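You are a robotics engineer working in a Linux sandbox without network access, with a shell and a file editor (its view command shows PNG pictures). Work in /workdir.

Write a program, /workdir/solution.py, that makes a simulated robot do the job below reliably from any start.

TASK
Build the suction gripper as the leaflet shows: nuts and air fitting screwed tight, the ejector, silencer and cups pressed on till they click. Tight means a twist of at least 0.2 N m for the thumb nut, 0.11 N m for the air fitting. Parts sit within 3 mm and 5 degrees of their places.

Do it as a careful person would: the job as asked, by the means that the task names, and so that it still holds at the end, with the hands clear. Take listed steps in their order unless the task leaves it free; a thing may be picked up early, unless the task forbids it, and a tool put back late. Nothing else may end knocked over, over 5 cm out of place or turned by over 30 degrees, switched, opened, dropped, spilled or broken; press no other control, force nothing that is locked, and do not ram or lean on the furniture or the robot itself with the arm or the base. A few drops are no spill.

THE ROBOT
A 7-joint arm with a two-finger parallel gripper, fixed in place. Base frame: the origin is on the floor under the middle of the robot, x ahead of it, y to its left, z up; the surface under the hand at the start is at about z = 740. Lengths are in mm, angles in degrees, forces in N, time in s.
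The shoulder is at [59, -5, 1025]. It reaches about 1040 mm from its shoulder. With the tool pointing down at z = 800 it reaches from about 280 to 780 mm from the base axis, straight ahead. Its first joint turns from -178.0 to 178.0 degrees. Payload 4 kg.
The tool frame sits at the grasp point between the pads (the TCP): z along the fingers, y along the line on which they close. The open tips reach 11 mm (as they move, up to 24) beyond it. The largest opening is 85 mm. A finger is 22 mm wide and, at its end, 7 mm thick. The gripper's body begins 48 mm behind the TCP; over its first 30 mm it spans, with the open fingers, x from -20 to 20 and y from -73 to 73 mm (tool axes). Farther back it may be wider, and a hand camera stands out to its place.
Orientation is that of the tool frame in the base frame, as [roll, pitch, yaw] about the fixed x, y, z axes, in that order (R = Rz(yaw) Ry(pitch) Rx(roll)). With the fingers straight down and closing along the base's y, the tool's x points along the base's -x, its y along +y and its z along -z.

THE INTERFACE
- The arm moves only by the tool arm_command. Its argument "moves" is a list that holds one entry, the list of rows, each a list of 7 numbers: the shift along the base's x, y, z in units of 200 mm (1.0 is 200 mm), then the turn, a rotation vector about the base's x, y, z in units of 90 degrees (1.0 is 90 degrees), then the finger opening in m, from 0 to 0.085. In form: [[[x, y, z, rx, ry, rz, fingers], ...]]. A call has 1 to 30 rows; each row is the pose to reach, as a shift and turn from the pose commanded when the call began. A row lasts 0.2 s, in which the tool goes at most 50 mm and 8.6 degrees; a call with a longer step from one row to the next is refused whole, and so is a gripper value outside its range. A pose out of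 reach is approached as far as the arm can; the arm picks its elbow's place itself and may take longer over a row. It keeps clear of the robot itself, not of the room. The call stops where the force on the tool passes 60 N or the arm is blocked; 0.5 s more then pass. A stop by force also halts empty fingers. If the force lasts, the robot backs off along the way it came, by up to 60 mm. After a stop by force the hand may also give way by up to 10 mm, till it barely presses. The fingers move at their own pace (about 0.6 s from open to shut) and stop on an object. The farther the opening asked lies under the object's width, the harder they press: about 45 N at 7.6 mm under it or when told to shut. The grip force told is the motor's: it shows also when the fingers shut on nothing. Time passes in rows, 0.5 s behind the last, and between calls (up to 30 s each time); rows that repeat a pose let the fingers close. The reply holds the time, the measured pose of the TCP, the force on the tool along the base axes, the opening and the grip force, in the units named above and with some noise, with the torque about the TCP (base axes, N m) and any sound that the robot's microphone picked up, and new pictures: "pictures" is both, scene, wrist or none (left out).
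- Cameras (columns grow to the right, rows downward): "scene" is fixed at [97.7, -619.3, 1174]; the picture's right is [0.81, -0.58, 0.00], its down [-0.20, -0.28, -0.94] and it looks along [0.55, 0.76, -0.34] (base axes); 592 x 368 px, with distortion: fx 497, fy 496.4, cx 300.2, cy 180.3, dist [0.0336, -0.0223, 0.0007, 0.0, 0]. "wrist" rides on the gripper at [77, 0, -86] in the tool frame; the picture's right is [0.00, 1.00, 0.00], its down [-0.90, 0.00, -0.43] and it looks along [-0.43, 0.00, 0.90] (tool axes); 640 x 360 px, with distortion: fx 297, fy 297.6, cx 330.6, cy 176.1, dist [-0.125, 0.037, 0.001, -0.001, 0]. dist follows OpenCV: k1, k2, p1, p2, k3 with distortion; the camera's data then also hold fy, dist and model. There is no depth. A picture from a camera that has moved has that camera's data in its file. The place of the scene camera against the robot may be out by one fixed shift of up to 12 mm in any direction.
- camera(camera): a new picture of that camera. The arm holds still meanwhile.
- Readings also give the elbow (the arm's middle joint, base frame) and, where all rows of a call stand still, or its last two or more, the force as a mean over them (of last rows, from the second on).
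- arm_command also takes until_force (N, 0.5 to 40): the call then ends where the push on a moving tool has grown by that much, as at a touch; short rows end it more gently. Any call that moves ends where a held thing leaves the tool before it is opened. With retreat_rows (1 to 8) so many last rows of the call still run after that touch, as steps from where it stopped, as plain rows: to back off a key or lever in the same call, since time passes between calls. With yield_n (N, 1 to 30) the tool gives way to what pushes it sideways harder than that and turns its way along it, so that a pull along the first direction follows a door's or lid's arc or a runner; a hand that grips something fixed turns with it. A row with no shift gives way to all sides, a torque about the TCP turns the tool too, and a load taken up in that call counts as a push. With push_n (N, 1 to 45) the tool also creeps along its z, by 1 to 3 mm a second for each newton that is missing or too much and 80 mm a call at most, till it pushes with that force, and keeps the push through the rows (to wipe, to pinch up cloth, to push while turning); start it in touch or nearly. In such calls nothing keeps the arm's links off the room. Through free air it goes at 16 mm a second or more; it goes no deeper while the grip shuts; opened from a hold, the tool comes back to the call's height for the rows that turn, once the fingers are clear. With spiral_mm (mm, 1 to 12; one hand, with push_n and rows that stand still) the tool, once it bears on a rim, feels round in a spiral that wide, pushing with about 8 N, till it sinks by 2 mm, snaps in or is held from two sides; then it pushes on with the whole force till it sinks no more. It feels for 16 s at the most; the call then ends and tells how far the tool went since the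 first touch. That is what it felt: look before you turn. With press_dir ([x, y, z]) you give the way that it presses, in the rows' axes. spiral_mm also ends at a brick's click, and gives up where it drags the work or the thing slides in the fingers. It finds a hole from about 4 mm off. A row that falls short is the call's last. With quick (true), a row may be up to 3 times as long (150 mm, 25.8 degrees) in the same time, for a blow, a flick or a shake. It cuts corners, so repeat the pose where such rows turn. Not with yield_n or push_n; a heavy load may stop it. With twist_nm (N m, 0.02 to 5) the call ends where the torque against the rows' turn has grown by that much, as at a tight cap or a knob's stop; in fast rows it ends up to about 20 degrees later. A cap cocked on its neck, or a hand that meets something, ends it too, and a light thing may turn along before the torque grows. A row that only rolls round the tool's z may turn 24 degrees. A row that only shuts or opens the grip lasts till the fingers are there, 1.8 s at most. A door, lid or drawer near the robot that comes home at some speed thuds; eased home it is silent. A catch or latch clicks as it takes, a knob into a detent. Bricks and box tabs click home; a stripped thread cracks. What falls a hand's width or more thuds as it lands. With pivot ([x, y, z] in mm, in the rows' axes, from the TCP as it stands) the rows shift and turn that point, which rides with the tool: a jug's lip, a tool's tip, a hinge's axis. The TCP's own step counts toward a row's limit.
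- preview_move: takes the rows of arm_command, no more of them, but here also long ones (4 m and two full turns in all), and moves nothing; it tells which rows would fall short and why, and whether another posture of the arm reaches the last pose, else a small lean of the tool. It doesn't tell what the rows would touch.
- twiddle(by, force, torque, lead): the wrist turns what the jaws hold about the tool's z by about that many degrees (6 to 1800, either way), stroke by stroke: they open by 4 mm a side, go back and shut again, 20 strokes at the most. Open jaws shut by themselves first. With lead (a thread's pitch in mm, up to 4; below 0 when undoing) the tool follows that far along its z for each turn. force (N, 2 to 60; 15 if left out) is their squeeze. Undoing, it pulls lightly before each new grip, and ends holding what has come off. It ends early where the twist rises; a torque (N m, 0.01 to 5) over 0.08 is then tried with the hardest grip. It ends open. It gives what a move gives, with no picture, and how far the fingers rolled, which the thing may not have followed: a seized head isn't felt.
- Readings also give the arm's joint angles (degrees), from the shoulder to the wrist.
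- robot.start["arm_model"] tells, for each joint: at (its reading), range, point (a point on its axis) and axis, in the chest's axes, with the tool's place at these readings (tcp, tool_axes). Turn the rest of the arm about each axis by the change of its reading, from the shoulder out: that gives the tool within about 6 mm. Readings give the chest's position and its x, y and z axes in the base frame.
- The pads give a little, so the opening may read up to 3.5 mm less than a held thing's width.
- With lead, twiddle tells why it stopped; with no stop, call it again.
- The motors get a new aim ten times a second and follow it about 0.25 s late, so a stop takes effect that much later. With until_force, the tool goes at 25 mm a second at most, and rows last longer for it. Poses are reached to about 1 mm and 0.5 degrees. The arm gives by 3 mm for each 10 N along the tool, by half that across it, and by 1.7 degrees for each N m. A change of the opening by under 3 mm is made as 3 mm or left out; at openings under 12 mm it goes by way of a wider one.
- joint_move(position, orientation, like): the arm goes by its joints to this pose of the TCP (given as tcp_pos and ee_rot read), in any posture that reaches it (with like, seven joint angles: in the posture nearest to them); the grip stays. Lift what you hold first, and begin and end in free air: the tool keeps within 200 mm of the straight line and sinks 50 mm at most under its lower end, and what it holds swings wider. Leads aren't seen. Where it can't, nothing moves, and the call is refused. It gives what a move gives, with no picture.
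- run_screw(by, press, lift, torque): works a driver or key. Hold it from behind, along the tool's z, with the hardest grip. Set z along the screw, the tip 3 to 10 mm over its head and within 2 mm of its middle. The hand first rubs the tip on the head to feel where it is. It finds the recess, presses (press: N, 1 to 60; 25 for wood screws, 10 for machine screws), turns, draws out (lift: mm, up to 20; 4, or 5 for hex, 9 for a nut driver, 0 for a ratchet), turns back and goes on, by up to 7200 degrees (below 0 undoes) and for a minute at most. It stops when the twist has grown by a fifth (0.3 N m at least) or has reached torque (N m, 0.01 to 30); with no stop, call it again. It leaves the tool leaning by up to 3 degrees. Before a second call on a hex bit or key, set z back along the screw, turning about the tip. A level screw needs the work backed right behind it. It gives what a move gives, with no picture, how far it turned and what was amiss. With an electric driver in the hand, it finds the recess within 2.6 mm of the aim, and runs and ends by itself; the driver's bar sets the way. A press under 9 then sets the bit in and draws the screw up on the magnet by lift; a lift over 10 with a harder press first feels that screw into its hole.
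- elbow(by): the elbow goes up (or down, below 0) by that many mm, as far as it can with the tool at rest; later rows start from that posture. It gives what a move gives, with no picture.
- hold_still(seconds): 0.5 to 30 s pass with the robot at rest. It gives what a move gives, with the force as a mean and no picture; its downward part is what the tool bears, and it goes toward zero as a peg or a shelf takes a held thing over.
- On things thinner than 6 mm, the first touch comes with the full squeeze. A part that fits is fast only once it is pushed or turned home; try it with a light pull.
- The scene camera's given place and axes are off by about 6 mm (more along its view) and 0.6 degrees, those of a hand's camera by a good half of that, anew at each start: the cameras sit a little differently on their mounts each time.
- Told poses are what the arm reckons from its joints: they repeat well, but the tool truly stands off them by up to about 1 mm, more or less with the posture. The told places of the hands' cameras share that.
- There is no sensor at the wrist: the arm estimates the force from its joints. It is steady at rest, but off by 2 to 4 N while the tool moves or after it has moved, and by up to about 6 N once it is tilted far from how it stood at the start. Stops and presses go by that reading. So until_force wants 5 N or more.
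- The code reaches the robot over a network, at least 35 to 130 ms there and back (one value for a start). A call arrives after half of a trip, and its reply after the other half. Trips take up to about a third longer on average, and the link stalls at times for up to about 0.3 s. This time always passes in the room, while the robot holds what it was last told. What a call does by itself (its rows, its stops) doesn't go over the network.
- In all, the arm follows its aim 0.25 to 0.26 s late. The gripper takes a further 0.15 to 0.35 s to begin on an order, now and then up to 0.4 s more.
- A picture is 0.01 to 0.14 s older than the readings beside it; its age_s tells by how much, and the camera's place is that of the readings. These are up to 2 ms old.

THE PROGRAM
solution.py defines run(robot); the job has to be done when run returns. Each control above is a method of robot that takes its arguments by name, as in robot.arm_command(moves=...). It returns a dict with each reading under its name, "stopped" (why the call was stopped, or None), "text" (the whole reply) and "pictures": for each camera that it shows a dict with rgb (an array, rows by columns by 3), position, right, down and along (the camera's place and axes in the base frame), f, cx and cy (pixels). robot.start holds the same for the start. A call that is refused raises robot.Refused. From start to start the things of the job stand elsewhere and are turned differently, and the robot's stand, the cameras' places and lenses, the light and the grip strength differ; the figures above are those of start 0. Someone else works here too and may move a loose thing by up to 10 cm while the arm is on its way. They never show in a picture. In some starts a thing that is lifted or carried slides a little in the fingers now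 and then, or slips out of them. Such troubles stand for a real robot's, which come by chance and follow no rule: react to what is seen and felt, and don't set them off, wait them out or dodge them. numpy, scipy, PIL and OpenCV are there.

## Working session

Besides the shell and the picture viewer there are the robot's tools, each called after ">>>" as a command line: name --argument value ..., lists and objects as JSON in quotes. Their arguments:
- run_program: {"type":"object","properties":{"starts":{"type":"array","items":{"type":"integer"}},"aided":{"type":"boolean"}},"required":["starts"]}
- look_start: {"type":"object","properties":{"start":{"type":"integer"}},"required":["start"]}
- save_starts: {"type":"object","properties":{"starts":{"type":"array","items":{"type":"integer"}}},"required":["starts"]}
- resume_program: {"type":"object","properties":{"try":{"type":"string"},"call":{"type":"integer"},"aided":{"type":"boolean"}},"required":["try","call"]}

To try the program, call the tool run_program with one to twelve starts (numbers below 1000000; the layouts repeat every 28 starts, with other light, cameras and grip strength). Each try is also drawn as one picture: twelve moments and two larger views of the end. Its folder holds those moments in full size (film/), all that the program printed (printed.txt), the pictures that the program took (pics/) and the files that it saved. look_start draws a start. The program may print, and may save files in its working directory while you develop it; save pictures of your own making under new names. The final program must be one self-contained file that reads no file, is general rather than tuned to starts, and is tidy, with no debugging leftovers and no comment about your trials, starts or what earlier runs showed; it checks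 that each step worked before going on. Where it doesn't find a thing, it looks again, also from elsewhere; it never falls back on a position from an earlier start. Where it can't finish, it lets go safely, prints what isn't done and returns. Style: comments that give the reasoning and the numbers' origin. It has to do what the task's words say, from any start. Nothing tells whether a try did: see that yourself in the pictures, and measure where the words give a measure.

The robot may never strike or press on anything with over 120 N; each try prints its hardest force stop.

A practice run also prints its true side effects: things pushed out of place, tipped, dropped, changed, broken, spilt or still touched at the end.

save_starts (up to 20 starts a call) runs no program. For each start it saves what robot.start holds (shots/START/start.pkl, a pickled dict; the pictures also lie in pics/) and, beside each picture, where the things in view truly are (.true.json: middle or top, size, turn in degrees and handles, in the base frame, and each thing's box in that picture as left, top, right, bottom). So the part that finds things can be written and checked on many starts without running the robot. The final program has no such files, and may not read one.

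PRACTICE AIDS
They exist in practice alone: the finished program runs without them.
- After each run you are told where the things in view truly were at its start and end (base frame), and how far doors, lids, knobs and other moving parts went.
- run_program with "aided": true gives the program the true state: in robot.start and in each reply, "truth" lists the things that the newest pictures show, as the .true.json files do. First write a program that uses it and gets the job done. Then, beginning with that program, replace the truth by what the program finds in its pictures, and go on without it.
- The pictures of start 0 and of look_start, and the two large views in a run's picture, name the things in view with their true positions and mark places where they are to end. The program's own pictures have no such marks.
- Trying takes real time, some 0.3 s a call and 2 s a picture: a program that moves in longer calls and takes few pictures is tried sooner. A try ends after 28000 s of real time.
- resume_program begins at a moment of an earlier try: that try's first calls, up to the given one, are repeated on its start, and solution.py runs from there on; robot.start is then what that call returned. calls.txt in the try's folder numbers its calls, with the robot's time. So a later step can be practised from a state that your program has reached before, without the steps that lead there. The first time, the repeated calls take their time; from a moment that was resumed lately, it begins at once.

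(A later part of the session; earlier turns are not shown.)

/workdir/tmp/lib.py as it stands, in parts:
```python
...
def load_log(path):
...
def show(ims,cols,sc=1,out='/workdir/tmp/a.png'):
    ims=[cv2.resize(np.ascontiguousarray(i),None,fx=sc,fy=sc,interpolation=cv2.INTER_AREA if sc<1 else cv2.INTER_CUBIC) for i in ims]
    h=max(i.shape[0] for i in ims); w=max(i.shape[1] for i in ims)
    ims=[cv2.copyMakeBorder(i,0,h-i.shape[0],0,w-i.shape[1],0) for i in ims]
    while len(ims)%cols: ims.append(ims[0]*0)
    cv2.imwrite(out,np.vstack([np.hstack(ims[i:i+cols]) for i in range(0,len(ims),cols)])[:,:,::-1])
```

View /workdir/tmp/a.png

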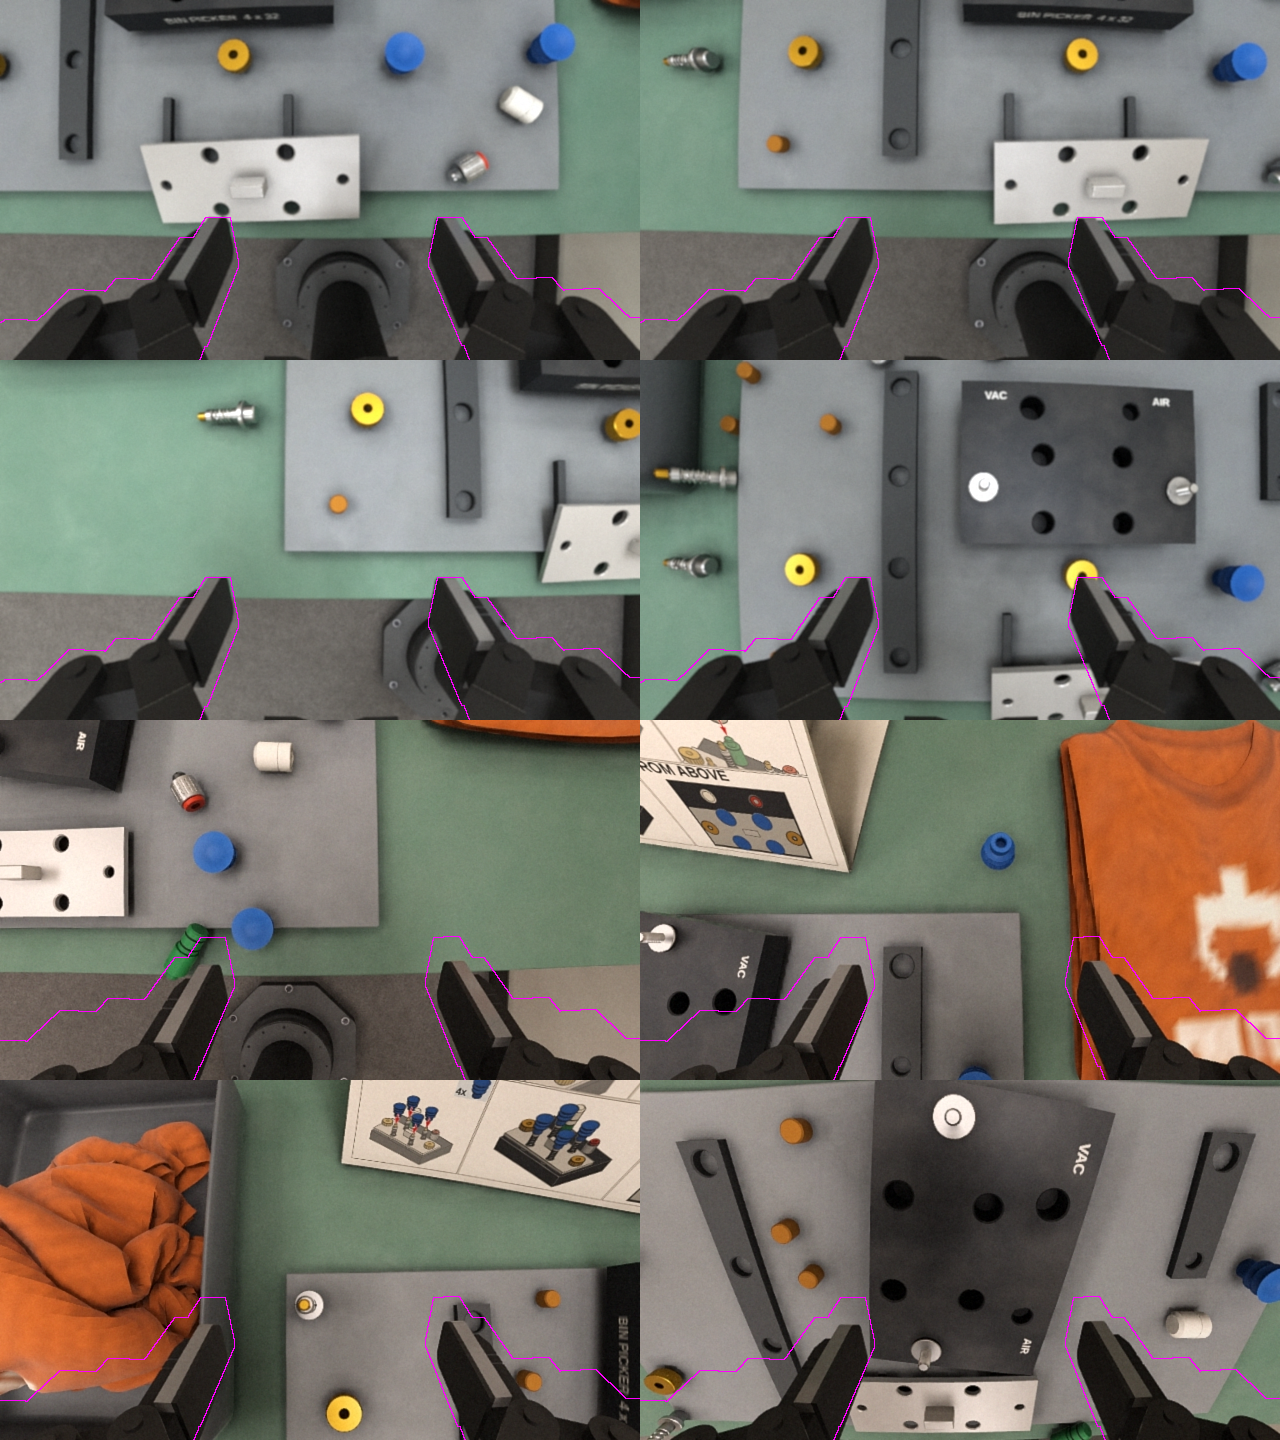

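```bash
cd /workdir && ls -la . src exp tmp runs
```

```text
.:
total 60
drwxr-xr-x  9 agent agent  4096 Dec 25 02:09 .
drwxr-xr-x 22 root  root   4096 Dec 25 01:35 ..
drwxr-xr-x  2 agent agent  4096 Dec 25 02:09 exp
drwxr-xr-x  2 agent agent  4096 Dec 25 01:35 pics
drwxr-xr-x 11 agent agent  4096 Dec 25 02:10 runs
drwxr-xr-x 28 agent agent  4096 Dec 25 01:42 shots
-rw-r--r--  1 agent agent 15738 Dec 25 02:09 solution.py
drwxr-xr-x  2 agent agent  4096 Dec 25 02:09 src
drwxr-xr-x  3 agent agent  4096 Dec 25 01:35 start0
drwxr-xr-x  2 agent agent  4096 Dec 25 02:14 tmp

exp:
total 32
drwxr-xr-x 2 agent agent 4096 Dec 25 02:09 .
drwxr-xr-x 9 agent agent 4096 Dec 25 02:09 ..
-rw-r--r-- 1 agent agent 2962 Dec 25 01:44 base.py
-rw-r--r-- 1 agent agent 2479 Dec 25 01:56 base2.py
-rw-r--r-- 1 agent agent 1224 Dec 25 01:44 e1.py
-rw-r--r-- 1 agent agent 2108 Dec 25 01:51 e2.py
-rw-r--r-- 1 agent agent 2179 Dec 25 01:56 e3.py
-rw-r--r-- 1 agent agent 2746 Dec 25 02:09 e4.py

runs:
total 44
drwxr-xr-x 11 agent agent 4096 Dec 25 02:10 .
drwxr-xr-x  9 agent agent 4096 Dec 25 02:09 ..
drwxr-xr-x  3 agent agent 4096 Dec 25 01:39 002_start1
drwxr-xr-x  4 agent agent 4096 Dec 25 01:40 003_start0
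drwxr-xr-x  4 agent agent 4096 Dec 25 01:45 005_start14
drwxr-xr-x  4 agent agent 4096 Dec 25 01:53 006_start14
drwxr-xr-x  4 agent agent 4096 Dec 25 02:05 007_start11
drwxr-xr-x  4 agent agent 4096 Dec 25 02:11 008_start12
drwxr-xr-x  4 agent agent 4096 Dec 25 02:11 008_start15
drwxr-xr-x  4 agent agent 4096 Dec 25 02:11 008_start6
drwxr-xr-x  4 agent agent 4096 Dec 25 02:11 008_start9

src:
total 24
drwxr-xr-x 2 agent agent 4096 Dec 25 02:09 .
drwxr-xr-x 9 agent agent 4096 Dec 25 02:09 ..
-rw-r--r-- 1 agent agent 2502 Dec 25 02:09 10_geometry.py
-rw-r--r-- 1 agent agent 6673 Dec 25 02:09 20_hand.py
-rw-r--r-- 1 agent agent 3817 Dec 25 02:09 30_view.py

tmp:
total 17000
drwxr-xr-x 2 agent agent    4096 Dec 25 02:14 .
drwxr-xr-x 9 agent agent    4096 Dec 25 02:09 ..
-rw-r--r-- 1 agent agent 2626952 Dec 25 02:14 a.png
-rw-r--r-- 1 agent agent 1507691 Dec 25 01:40 b.png
-rw-r--r-- 1 agent agent     504 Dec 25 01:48 c1.py
-rw-r--r-- 1 agent agent    2509 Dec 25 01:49 c2.py
-rw-r--r-- 1 agent agent     756 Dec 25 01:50 c3.py
-rw-r--r-- 1 agent agent     920 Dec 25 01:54 c4.py
-rw-r--r-- 1 agent agent     227 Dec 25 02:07 c5.py
-rw-r--r-- 1 agent agent     676 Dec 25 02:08 c6.py
-rw-r--r-- 1 agent agent    2147 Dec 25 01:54 cam.py
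-rw-r--r-- 1 agent agent     616 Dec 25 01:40 grid.py
-rw-r--r-- 1 agent agent    1499 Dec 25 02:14 lib.py
-rw-r--r-- 1 agent agent 1988248 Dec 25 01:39 m_scene_0.png
-rw-r--r-- 1 agent agent 2059011 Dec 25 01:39 m_scene_12.png
-rw-r--r-- 1 agent agent  724925 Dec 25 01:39 m_scene_18.png
-rw-r--r-- 1 agent agent 1981281 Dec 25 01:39 m_scene_6.png
-rw-r--r-- 1 agent agent 1915250 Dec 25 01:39 m_wrist_0.png
-rw-r--r-- 1 agent agent 2004026 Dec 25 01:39 m_wrist_12.png
-rw-r--r-- 1 agent agent  601408 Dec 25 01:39 m_wrist_18.png
-rw-r--r-- 1 agent agent 1905416 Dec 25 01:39 m_wrist_6.png
-rw-r--r-- 1 agent agent     463 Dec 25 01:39 mont.py
-rw-r--r-- 1 agent agent    1068 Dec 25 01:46 sh.py
-rw-r--r-- 1 agent agent   12992 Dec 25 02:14 sol.py
-rw-r--r-- 1 agent agent     596 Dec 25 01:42 tr.py
```

```bash
cd /workdir && cat src/10_geometry.py src/20_hand.py src/30_view.py
```

```text
import cv2
import numpy as np
from scipy import ndimage
from scipy.optimize import least_squares
from scipy.spatial.transform import Rotation

UP = np.array([0.0, 0.0, 1.0])


# ---------------------------------------------------------------- geometry

def unit(v):
    v = np.asarray(v, float)
    return v / np.maximum(np.linalg.norm(v, axis=-1, keepdims=True), 1e-12)


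def norm(v):
    return np.linalg.norm(v, axis=-1)


def wrap(degrees):
    return (degrees + 180.0) % 360.0 - 180.0


def angle(a, b):
    return np.degrees(np.arccos(np.clip(np.sum(unit(a) * unit(b), -1), -1, 1)))


def turn(rotvec):
    """Rotation matrix of a rotation vector in degrees."""
    return Rotation.from_rotvec(rotvec, degrees=True).as_matrix()


def turn_vector(matrix):
    return Rotation.from_matrix(matrix).as_rotvec(degrees=True)


def yawed(degrees):
    return turn([0.0, 0.0, degrees])


def heading(degrees):
    a = np.radians(degrees)
    return np.stack([np.cos(a), np.sin(a), 0 * a], -1)


def bearing(v):
    return np.degrees(np.arctan2(v[..., 1], v[..., 0]))


def shortest_turn(a, b):
    """Rotation vector that takes direction a to direction b."""
    return unit(np.cross(a, b)) * angle(a, b)[..., None]


def basis(axis):
    """Two unit vectors across an axis."""
    helper = np.where(np.abs(axis[..., 2:3]) < 0.7, UP, [1.0, 0.0, 0.0])
    first = unit(np.cross(helper, axis))
    return first, np.cross(axis, first)


def hand_down(yaw, lean=0.0):
    """Fingers down with the camera towards `yaw`; a lean swings the fingers that way."""
    return yawed(yaw) @ turn([0.0, -lean, 0.0]) @ np.diag([1.0, -1.0, -1.0])


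def lean_and_yaw(rot):
    """Splits a tool orientation into a lean (rotation vector) of an upright hand and its yaw."""
    lean = shortest_turn(-UP, rot[:, 2])
    return lean, bearing(turn(-lean) @ rot[:, 0])


class Frame:
    """A rigid pose: origin and axes in the base frame."""

    def __init__(self, origin, axes):
        self.origin, self.axes = np.array(origin, float), np.array(axes, float)

    def to_base(self, points):
        return np.asarray(points, float) @ self.axes.T + self.origin

    def to_local(self, points):
        return (np.asarray(points, float) - self.origin) @ self.axes

    def nudged(self, step):
        """Shifted by step[:3] (mm) and turned by step[3:] (degrees), in base axes."""
        return Frame(self.origin + step[:3], turn(step[3:]) @ self.axes)

    @property
    def yaw(self):
        return bearing(self.axes[:, 0])


# ---------------------------------------------------------------- the hand and the arm

def tip_reach(opening):
    """How far the finger tips stand beyond the TCP: 11 mm open, 24 mm shut. Each pad swings
    on a 57.5 mm link whose pivot is 5.7 mm off the middle."""
    return np.sqrt(57.5 ** 2 - (opening / 2 - 5.7) ** 2) - 33.2


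def hand_boxes(opening):
    """The hand as boxes (x0, x1, y0, y1, z0, z1) in the tool frame, measured in side views."""
    h, t = opening / 2, tip_reach(opening)
    knuckle = max(h + 33, 66)
    finger = [(-11, 11, h, h + 7.5, t - 38, t),                      # pad
              (-10, 10, h + 7, h + 13, t - 38, t - 12),              # its backing
              (-14, 14, h + 2, h + 21, t - 46, t - 37),              # finger joint
              (-15, 15, h + 2, h + 31, t - 58, t - 43),
              (-20, 20, h + 2, (h + 33 + knuckle) / 2, t - 76, t - 56),
              (-20, 20, 10, knuckle + 2, -100, t - 74)]              # links
    mirrored = [(x0, x1, -y1, -y0, z0, z1) for x0, x1, y0, y1, z0, z1 in finger]
    return np.array(finger + mirrored + [
        (-20, 20, -38, 38, -100, -48),                               # palm
        (-39, 39, -39, 39, -300, -94),                               # motor and wrist
        (-60, -36, -20, 20, -125, -76),                              # box opposite the camera
        (38, 102, -24, 24, -128, -88), (78, 100, -24, 24, -90, -80),  # camera and its bracket
        (36, 82, -45, 45, -178, -136)], float)                       # the arm's vision module


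def box_corners(box):
    return np.array([(x, y, z) for x in box[:2] for y in box[2:4] for z in box[4:]])


class Arm:
    """The robot's calls, in absolute poses."""

    def __init__(self, robot):
        self.robot = robot
        self.read(robot.start)
        self.opening = min(85.0, self.width)
        model = robot.start["arm_model"]
        joints = np.array(model["point"]) + robot.start["chest position"]
        self.shoulder = np.array([joints[0, 0], joints[0, 1], joints[1, 2]])
        self.upper_arm = norm(joints[3] - joints[1])
        self.forearm = norm(joints[5] - joints[3])
        self.hand = norm(self.pos - joints[5])

    def read(self, reply):
        self.reply = reply
        self.pos = np.array(reply["tcp_pos"], float)
        self.rot = Rotation.from_euler("xyz", reply["ee_rot"], degrees=True).as_matrix()
        self.width = reply["grip_width"]
        self.force = np.array(reply.get("mean force", reply["wrist_force"]), float)
        self.stopped = reply["stopped"]

    def call(self, control, **arguments):
        self.read(getattr(self.robot, control)(**arguments))
        return self.reply

    def posture(self, pos, rot):
        """With the elbow up: the arm's stretch (1 is straight), the wrist's bend and the last
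        joint's angle. Takes arrays of poses."""
        reach = pos - self.hand * rot[..., 2] - self.shoulder
        stretch = norm(reach) / (self.upper_arm + self.forearm)
        along = unit(reach)
        span = np.minimum(stretch, 0.999)[..., None] * (self.upper_arm + self.forearm)
        run = (self.upper_arm ** 2 - self.forearm ** 2 + span ** 2) / (2 * span)
        rise = np.sqrt(np.maximum(self.upper_arm ** 2 - run ** 2, 0))
        forearm = unit((span - run) * along - rise * unit(UP - along[..., 2:] * along))
        hinge = np.cross(forearm, rot[..., 2])
        side = np.where(np.sum(hinge * np.cross(UP, along), -1) < 0, -1.0, 1.0)
        hinge = hinge * side[..., None]
        roll = np.arctan2(np.sum(hinge * rot[..., 0], -1), -np.sum(hinge * rot[..., 1], -1))
        return stretch, side * angle(forearm, rot[..., 2]), np.degrees(roll)

    def reaches(self, pos, rot):
        """Whether poses lie well inside the ranges of the elbow and the two last joints."""
        stretch, bend, roll = self.posture(pos, rot)
        return (stretch < 0.988) & (stretch > 0.38) & (bend > 12) & (bend < 112) & (np.abs(roll) < 158)

    def follow(self, poses, rest=1, picture=False, **options):
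        """Runs through the poses, one row each, and rests for some rows on the last one.
        Returns False where the robot stopped on the way."""
        poses = list(poses) + [poses[-1]] * rest
        pos, rot = self.pos, self.rot
        while poses:
            rows = []
            while poses and len(rows) < 30 and norm(turn_vector(poses[0][1] @ rot.T)) < 165:
                last = poses.pop(0)
                rows.append([*(last[0] - pos) / 200, *turn_vector(last[1] @ rot.T) / 90,
                             self.opening / 1000])
            self.call("arm_command", moves=[np.array(rows).tolist()],
                      pictures="wrist" if picture and not poses else "none", **options)
            if self.stopped:
                return False
            pos, rot = last
        return True

    def line(self, pos, rot=None, step=45.0, **options):
        """A straight move in rows of at most `step` mm and 8 degrees."""
        shift = np.asarray(pos, float) - self.pos
        twist = np.zeros(3) if rot is None else turn_vector(rot @ self.rot.T)
        count = max(1, int(np.ceil(max(norm(shift) / step, norm(twist) / 8))))
        return self.follow([(self.pos + shift * k / count, turn(twist * k / count) @ self.rot)
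                            for k in range(1, count + 1)], **options)

    def route(self, start, end, height):
        """Poses up to `height`, across and down again. The hand turns on the level stretch, the
        way round that keeps the last joint inside its range."""
        (pos0, rot0), (pos1, rot1) = start, end
        (lean0, yaw0), (lean1, yaw1) = lean_and_yaw(rot0), lean_and_yaw(rot1)
        roll0 = self.reply["joint angles"][6]
        roll0 += wrap(self.posture(pos0, rot0)[2] - roll0)
        wanted = self.posture(pos1, rot1)[2] - roll0
        wanted += bearing(pos1 - self.shoulder) - bearing(pos0 - self.shoulder)
        sweep = wanted + wrap(yaw1 - yaw0 - wanted)
        top0 = np.array([*pos0[:2], max(height, pos0[2])])
        top1 = np.array([*pos1[:2], max(height, pos1[2])])
        poses = []
        for a, b, begin, finish in ((pos0, top0, 0, 0), (top0, top1, 0, 1), (top1, pos1, 1, 1)):
            turning = (finish - begin) * np.hypot(abs(sweep) + 0.3 * norm(lean1 - lean0), norm(lean1 - lean0))
            count = int(np.ceil(max(norm(b - a) / 46, turning / 8.2) - 1e-3))
            for k in range(1, count + 1):
                f = begin + (finish - begin) * k / count
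                poses.append((a + (b - a) * k / count,
                              turn(lean0 + (lean1 - lean0) * f) @ hand_down(yaw0 + sweep * f)))
        return poses or [end]


# ---------------------------------------------------------------- pictures

class View:
    """A picture with its camera. The hand camera's pose is the tool's pose times `mount`,
    a Frame in tool axes that all such views share and that the calibration corrects."""

    def __init__(self, picture, tool=None, mount=None, opening=85.0):
        self.rgb = np.ascontiguousarray(picture["rgb"])
        self.focal = np.array([picture["f"], picture.get("fy", picture["f"])], float)
        self.middle = np.array([picture["cx"], picture["cy"]], float)
        self.dist = np.array(picture.get("dist", np.zeros(5)), float)
        axes = np.column_stack([picture["right"], picture["down"], picture["along"]])
        self.told = Frame(picture["position"], Rotation.from_matrix(axes).as_matrix())
        self.tool, self.mount, self.opening = tool, mount, opening
        self.free = np.ones(self.rgb.shape[:2], np.uint8)
        if tool is not None:
            self.mask_fingers()

    @property
    def camera(self):
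        if self.tool is None:
            return self.told
        return Frame(self.tool.to_base(self.mount.origin), self.tool.axes @ self.mount.axes)

    def pixels(self, local):
        depth = np.maximum(local[..., 2], 1.0)
        x, y = local[..., 0] / depth, local[..., 1] / depth
        k1, k2, p1, p2, k3 = self.dist
        r2 = np.minimum(x * x + y * y, 3.0)     # the polynomial is only good inside the picture
        gain = 1 + r2 * (k1 + r2 * (k2 + r2 * k3))
        return np.stack([x * gain + 2 * p1 * x * y + p2 * (r2 + 2 * x * x),
                         y * gain + 2 * p2 * x * y + p1 * (r2 + 2 * y * y)], -1) * self.focal + self.middle

    def project(self, points):
        return self.pixels(self.camera.to_local(points))

    def rays(self, pixels):
        matrix = np.array([[self.focal[0], 0, self.middle[0]], [0, self.focal[1], self.middle[1]], [0, 0, 1]])
        flat = cv2.undistortPointsIter(np.asarray(pixels, float).reshape(-1, 1, 2), matrix, self.dist,
                                       None, None, (cv2.TERM_CRITERIA_COUNT, 20, 0))[:, 0]
        return unit(np.column_stack([flat, np.ones(len(flat))])) @ self.camera.axes.T

    def on_level(self, pixels, height):
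        rays, origin = self.rays(pixels), self.camera.origin
        return origin + rays * ((height - origin[2]) / np.minimum(rays[:, 2], -1e-3))[:, None]

    def mask_fingers(self):
        for box in hand_boxes(self.opening)[:12]:
            outline = self.pixels(self.mount.to_local(box_corners(box)))
            cv2.fillConvexPoly(self.free, cv2.convexHull(np.round(outline).astype(np.int32)), 0)
        self.free = cv2.erode(self.free, np.ones((7, 7), np.uint8))

    def sees(self, pixels):
        """Whether pixels lie in the picture and off the fingers."""
        return sample(self.free, pixels, cv2.INTER_NEAREST) > 0


def sample(image, pixels, mode=cv2.INTER_LINEAR):
    """An image's values at pixels of any shape; 0 outside."""
    flat = np.asarray(pixels, np.float32).reshape(-1, 2)
    padded = np.concatenate([flat, np.zeros((-len(flat) % 1024 + 1024, 2), np.float32)])
    values = cv2.remap(image, padded.reshape(-1, 1024, 2), None, mode)
    return values.reshape(len(padded), -1)[:len(flat)].reshape(pixels.shape[:-1] + image.shape[2:])


def level_grid(centre, half, cell, height):
    """Points of a level grid; the first index runs along x, the second along y."""
    x, y = (np.arange(-h, h + cell / 2, cell) + c for c, h in zip(centre, half))
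    return np.stack([*np.meshgrid(x, y, indexing="ij"), np.full((len(x), len(y)), height)], -1)


def greenness(rgb):
    """Log of green over the other two colours: about 0.3 on the bench, 0 on anything grey."""
    r, g, b = np.moveaxis(np.log(rgb.astype(np.float32) + 8), -1, 0)
    return g - (r + b) / 2
```

```bash
cd /workdir && cat exp/e4.py && cat tmp/lib.py && cat exp/e3.py
```

```text
import time,pickle
NOM={0:(654,30),1:(654,30),18:(654,30),2:(604,-20),3:(604,-20),4:(654,180),5:(654,80),6:(604,80),10:(604,80),13:(604,80),7:(654,-20),11:(654,-20),8:(604,180),14:(604,180),9:(604,130),12:(554,130),19:(554,130),15:(704,130),16:(704,30),17:(554,180)}
def find_board(views):
    grid=level_grid((580,80),(420,620),4,750); G=np.zeros(grid.shape[:2],np.float32); N=G.copy()
    for v in views:
        px=v.project(grid); ok=v.sees(px)
        G+=ok*np.clip((sample(greenness(cv2.blur(v.rgb,(3,3))),px)-0.15)/0.08,-1,1); N+=ok
    G=(G/np.maximum(N,1)).astype('f4'); best=None
    k=level_grid((0,0),(260,380),4,0)
    for yaw in range(-20,21,2):
        l=np.abs(k@yawed(yaw)); d=np.maximum(l[...,0]-165,l[...,1]-310)
        T=(((d>0)&(d<24))*1.-((d<=0)&(d>-24))).astype('f4'); s=cv2.filter2D(G,-1,T,borderType=cv2.BORDER_CONSTANT)/np.abs(T).sum()
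        i=np.unravel_index(s.argmax(),s.shape)
        if best is None or s[i]>best[0]: best=(s[i],grid[i],yaw)
    print(best); return Frame(best[1],yawed(best[2]))
def run(robot):
    t0=time.time()
    arm=Arm(robot); w=robot.start['pictures']['wrist']; tool=Frame(arm.pos,arm.rot); told=View(w).told
    mount=Frame(tool.to_local(told.origin),tool.axes.T@told.axes)
    views=[View(robot.start['pictures']['scene']),View(w,tool,mount)]; log=[('start',robot.start)]
    def look(p,R,tag,h=0,rest=1):
        t=time.time(); ok=arm.follow(arm.route((arm.pos,arm.rot),(p,R),h),picture=True,rest=rest)
        print(tag,ok,arm.reply['time_s'],round(time.time()-t,1),(arm.pos-p).round(1),arm.reply['joint angles'],np.round(arm.posture(p,R),2))
        log.append((tag,arm.reply)); v=View(arm.reply['pictures']['wrist'],Frame(arm.pos,arm.rot),mount); views.append(v)
    R=hand_down(0,25); look(np.array([480,80,1160.])-R@mount.origin,R,'over',1000)
    B=find_board(views)
    for i,a in enumerate((-140,0,130)):
        for b in (-270,-90,90,270)[::1 if i%2==0 else -1]:
            cam=B.to_base([a,b,260])
            for lean in range(25 if i<2 else 35,60,3):
                R=hand_down(0,lean); p=cam-R@mount.origin
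                if arm.reaches(p,R) or arm.posture(p,R)[0]<0.9: break
                R=hand_down(bearing(cam-arm.shoulder),lean); p=cam-R@mount.origin
                if arm.reaches(p,R): break
            look(p,R,'survey')
    M=[t for t in robot.start['truth'] if 'manif' in t['name']][0]['centre']
    for yaw in (90,0,-90):
        look(np.array([M[0],M[1],875.]),hand_down(yaw),'cal',890,rest=3)
    arm.opening=0; arm.line([M[0]-22,M[1],822],rest=4); arm.line([M[0]-22,M[1],800],until_force=6,rest=0); log.append(('touch',arm.reply)); print(arm.pos)
    arm.line(arm.pos+[0,0,60])
    pickle.dump(log,open('log.pkl','wb')); print('total',time.time()-t0)
import sys,glob,pickle,os
src=''.join(open(f).read() for f in sorted(glob.glob('/workdir/src/*.py')))
open('/workdir/tmp/sol.py','w').write(src)
from sol import *
np.set_printoptions(suppress=True,precision=2,linewidth=200)
def load_log(path):
    log=pickle.load(open(glob.glob(f'/workdir/runs/{path}/log.pkl')[0],'rb'))
    def tool(o): return Frame(o['tcp_pos'],Rotation.from_euler('xyz',o['ee_rot'],degrees=True).as_matrix())
    st=log[0][1]; t=tool(st); told=View(st['pictures']['wrist']).told
    mount=Frame(t.to_local(told.origin),t.axes.T@told.axes); V=[]; truth={}
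    for tag,o in log:
        if 'wrist' in o.get('pictures',{}):
            v=View(o['pictures']['wrist'],tool(o),mount,o['grip_width']); v.tag=tag; V.append(v)
            for th in o.get('truth',[]) or []:
                k=[k for k in truth if k[0]==th['name'] and norm(np.array(k[1])-th['centre'])<8]
                if k: del truth[k[0]]
                truth[(th['name'],tuple(th['centre']))]=th
    return log,V,mount,list(truth.values())
def show(ims,cols,sc=1,out='/workdir/tmp/a.png'):
    ims=[cv2.resize(np.ascontiguousarray(i),None,fx=sc,fy=sc,interpolation=cv2.INTER_AREA if sc<1 else cv2.INTER_CUBIC) for i in ims]
    h=max(i.shape[0] for i in ims); w=max(i.shape[1] for i in ims)
    ims=[cv2.copyMakeBorder(i,0,h-i.shape[0],0,w-i.shape[1],0) for i in ims]
    while len(ims)%cols: ims.append(ims[0]*0)
    cv2.imwrite(out,np.vstack([np.hstack(ims[i:i+cols]) for i in range(0,len(ims),cols)])[:,:,::-1])
M=np.array([654,-20,788.])+[1,0,0]
def mp(u,v,z=0): return M+[v,-u,z]
BORES=[(-32,4),(32,4),(-32,-48),(32,-48)]
def pick(a,c,ztip,w,yaw,lean=0):
    R=RV(np.cross(unit([c[0]-60,c[1],0]),Z)*lean)@down(yaw)
    p=np.array([c[0]+1,c[1],ztip])-R[:,2]*tipz(w)
    a.travel(p-R[:,2]*45,R,g=w+14); a.go(p,R,step=20); a.settle(p,R); a.grip(0); print('grip',short(a.o)); a.shot('grip')
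    a.go(p+[0,0,50],step=20)
def run(robot):
    a=Arm2(robot)
    F=[(607,307,747),(696,256,757),(701,203,757),(713,299,747)]
    errs=[(0,0),(1.5,0),(0,-2.5),(-2,2)]
    for f,b,e in zip(F,BORES,errs):
        pick(a,f,f[2]-1,16,-20 if f[0]<710 else 20)
        p=mp(*b,6+3+tipz(16))+[*e,0]
        a.travel(p,down(0),z=870); a.shot('over'); a.v=True
        a.go(p-[0,0,8.5],until_force=6)
        if a.o['stopped']:
            a.still(2,push_n=10,spiral_mm=5); a.still(2)
        a.v=False
        a.grip(26); a.go(a.p+[0,0,50]); print(tt(a.truth('filter')))
    S=[(426,165,769),(452,87,779),(529,105,779)]
    for f,b,e in zip(S,BORES,errs):
        pick(a,f,f[2]-5,12,0)
        p=mp(*b,24+3+tipz(12))+[*e,0]
        a.travel(p,down(0),z=910); a.shot('over'); a.v=True
        a.go(p-[0,0,16],until_force=6)
        if a.p[2]>p[2]-7:
            a.still(2,push_n=10,spiral_mm=5); a.still(2)
        a.v=False
        a.grip(24); a.go(a.p+[0,0,50]); print(tt(a.truth('stem')))
    # far stem, leaning hand
    f=(760,253,779); R=RV(np.cross(unit([700,253,0]),Z)*12)@down(20)
    p=np.array([761,253,785])-R[:,2]*(tipz(12)-9)
    a.travel(p-R[:,2]*45,R,g=26); a.go(p,R,step=20); a.settle(p,R); a.grip(0); print('grip',short(a.o)); a.go(p+[0,0,50],step=20)
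    R2=RZ(-110)@R; q=mp(*BORES[3],35+3)-R2[:,2]*(tipz(12)-9)
    a.travel(q,R2,z=920); a.shot('over'); a.v=True
    a.go(q-[0,0,16],until_force=6)
    if a.p[2]>q[2]-7: a.still(2,push_n=10,spiral_mm=5,press_dir=[0,0,-1]); a.still(2)
    a.v=False
    a.grip(24); a.go(a.p-R2[:,2]*50); print(tt(a.truth('stem')))
    # plate
    pick(a,(465,-40,770),768,10,95)
    p=mp(0,-22,49+3+10+tipz(10)); a.travel(p,down(90),z=920); a.shot('over'); a.v=True
    a.go(p-[0,0,55],until_force=6); a.still(2); a.v=False; print(tt(a.truth()))
    a.save()
```

```bash
cd /workdir/tmp && cat > v1.py <<'EOF'
from lib import *
log,V,mount,truth=load_log('008_start9')
for t in truth: print(t['name'],t['centre'],t.get('size'),t.get('yaw'),t.get('tilt'))
show([V[i].rgb for i in (1,3,4,7,8,14)],2,1.3)
EOF
python3 v1.py
```

```text
gripper manifold [604.0, 130.0, 778.0] [190.0, 126.0, 57.0] -90.0 0
bronze filter [652.0, 450.0, 747.0] [16.0, 16.0, 14.0] -82.0 0
cup stem [716.0, 197.0, 779.0] [24.0, 24.0, 58.0] -121.0 0
bronze filter [698.0, 426.0, 757.0] [16.0, 16.0, 14.0] -21.0 0
cup stem [517.0, 494.0, 749.0] [24.0, 24.0, 58.0] 36.0 99
bronze filter [645.0, 343.0, 757.0] [16.0, 16.0, 14.0] 176.0 0
cup stem [599.0, 465.0, 766.0] [24.0, 24.0, 58.0] 3.0 45
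bronze filter [434.0, 392.0, 757.0] [16.0, 16.0, 14.0] 72.0 0
cup stem [710.0, 299.0, 779.0] [24.0, 24.0, 58.0] -66.0 0
clamp plate [399.0, 106.0, 767.0] [184.0, 76.0, 24.0] -88.0 23
thumb nut [512.0, 122.0, 757.0] [27.0, 27.0, 14.0] -75.0 0
thumb nut [516.0, 367.0, 757.0] [27.0, 27.0, 14.0] -105.0 0
air fitting [413.0, -80.0, 761.0] [22.0, 22.0, 32.0] -152.0 90
ejector cartridge [691.0, -144.0, 761.0] [22.0, 22.0, 55.0] -34.0 90
silencer [470.0, -131.0, 762.0] [23.0, 23.0, 30.0] -29.0 90
suction cup [641.0, -136.0, 765.0] [32.0, 32.0, 30.0] 26.0 0
```

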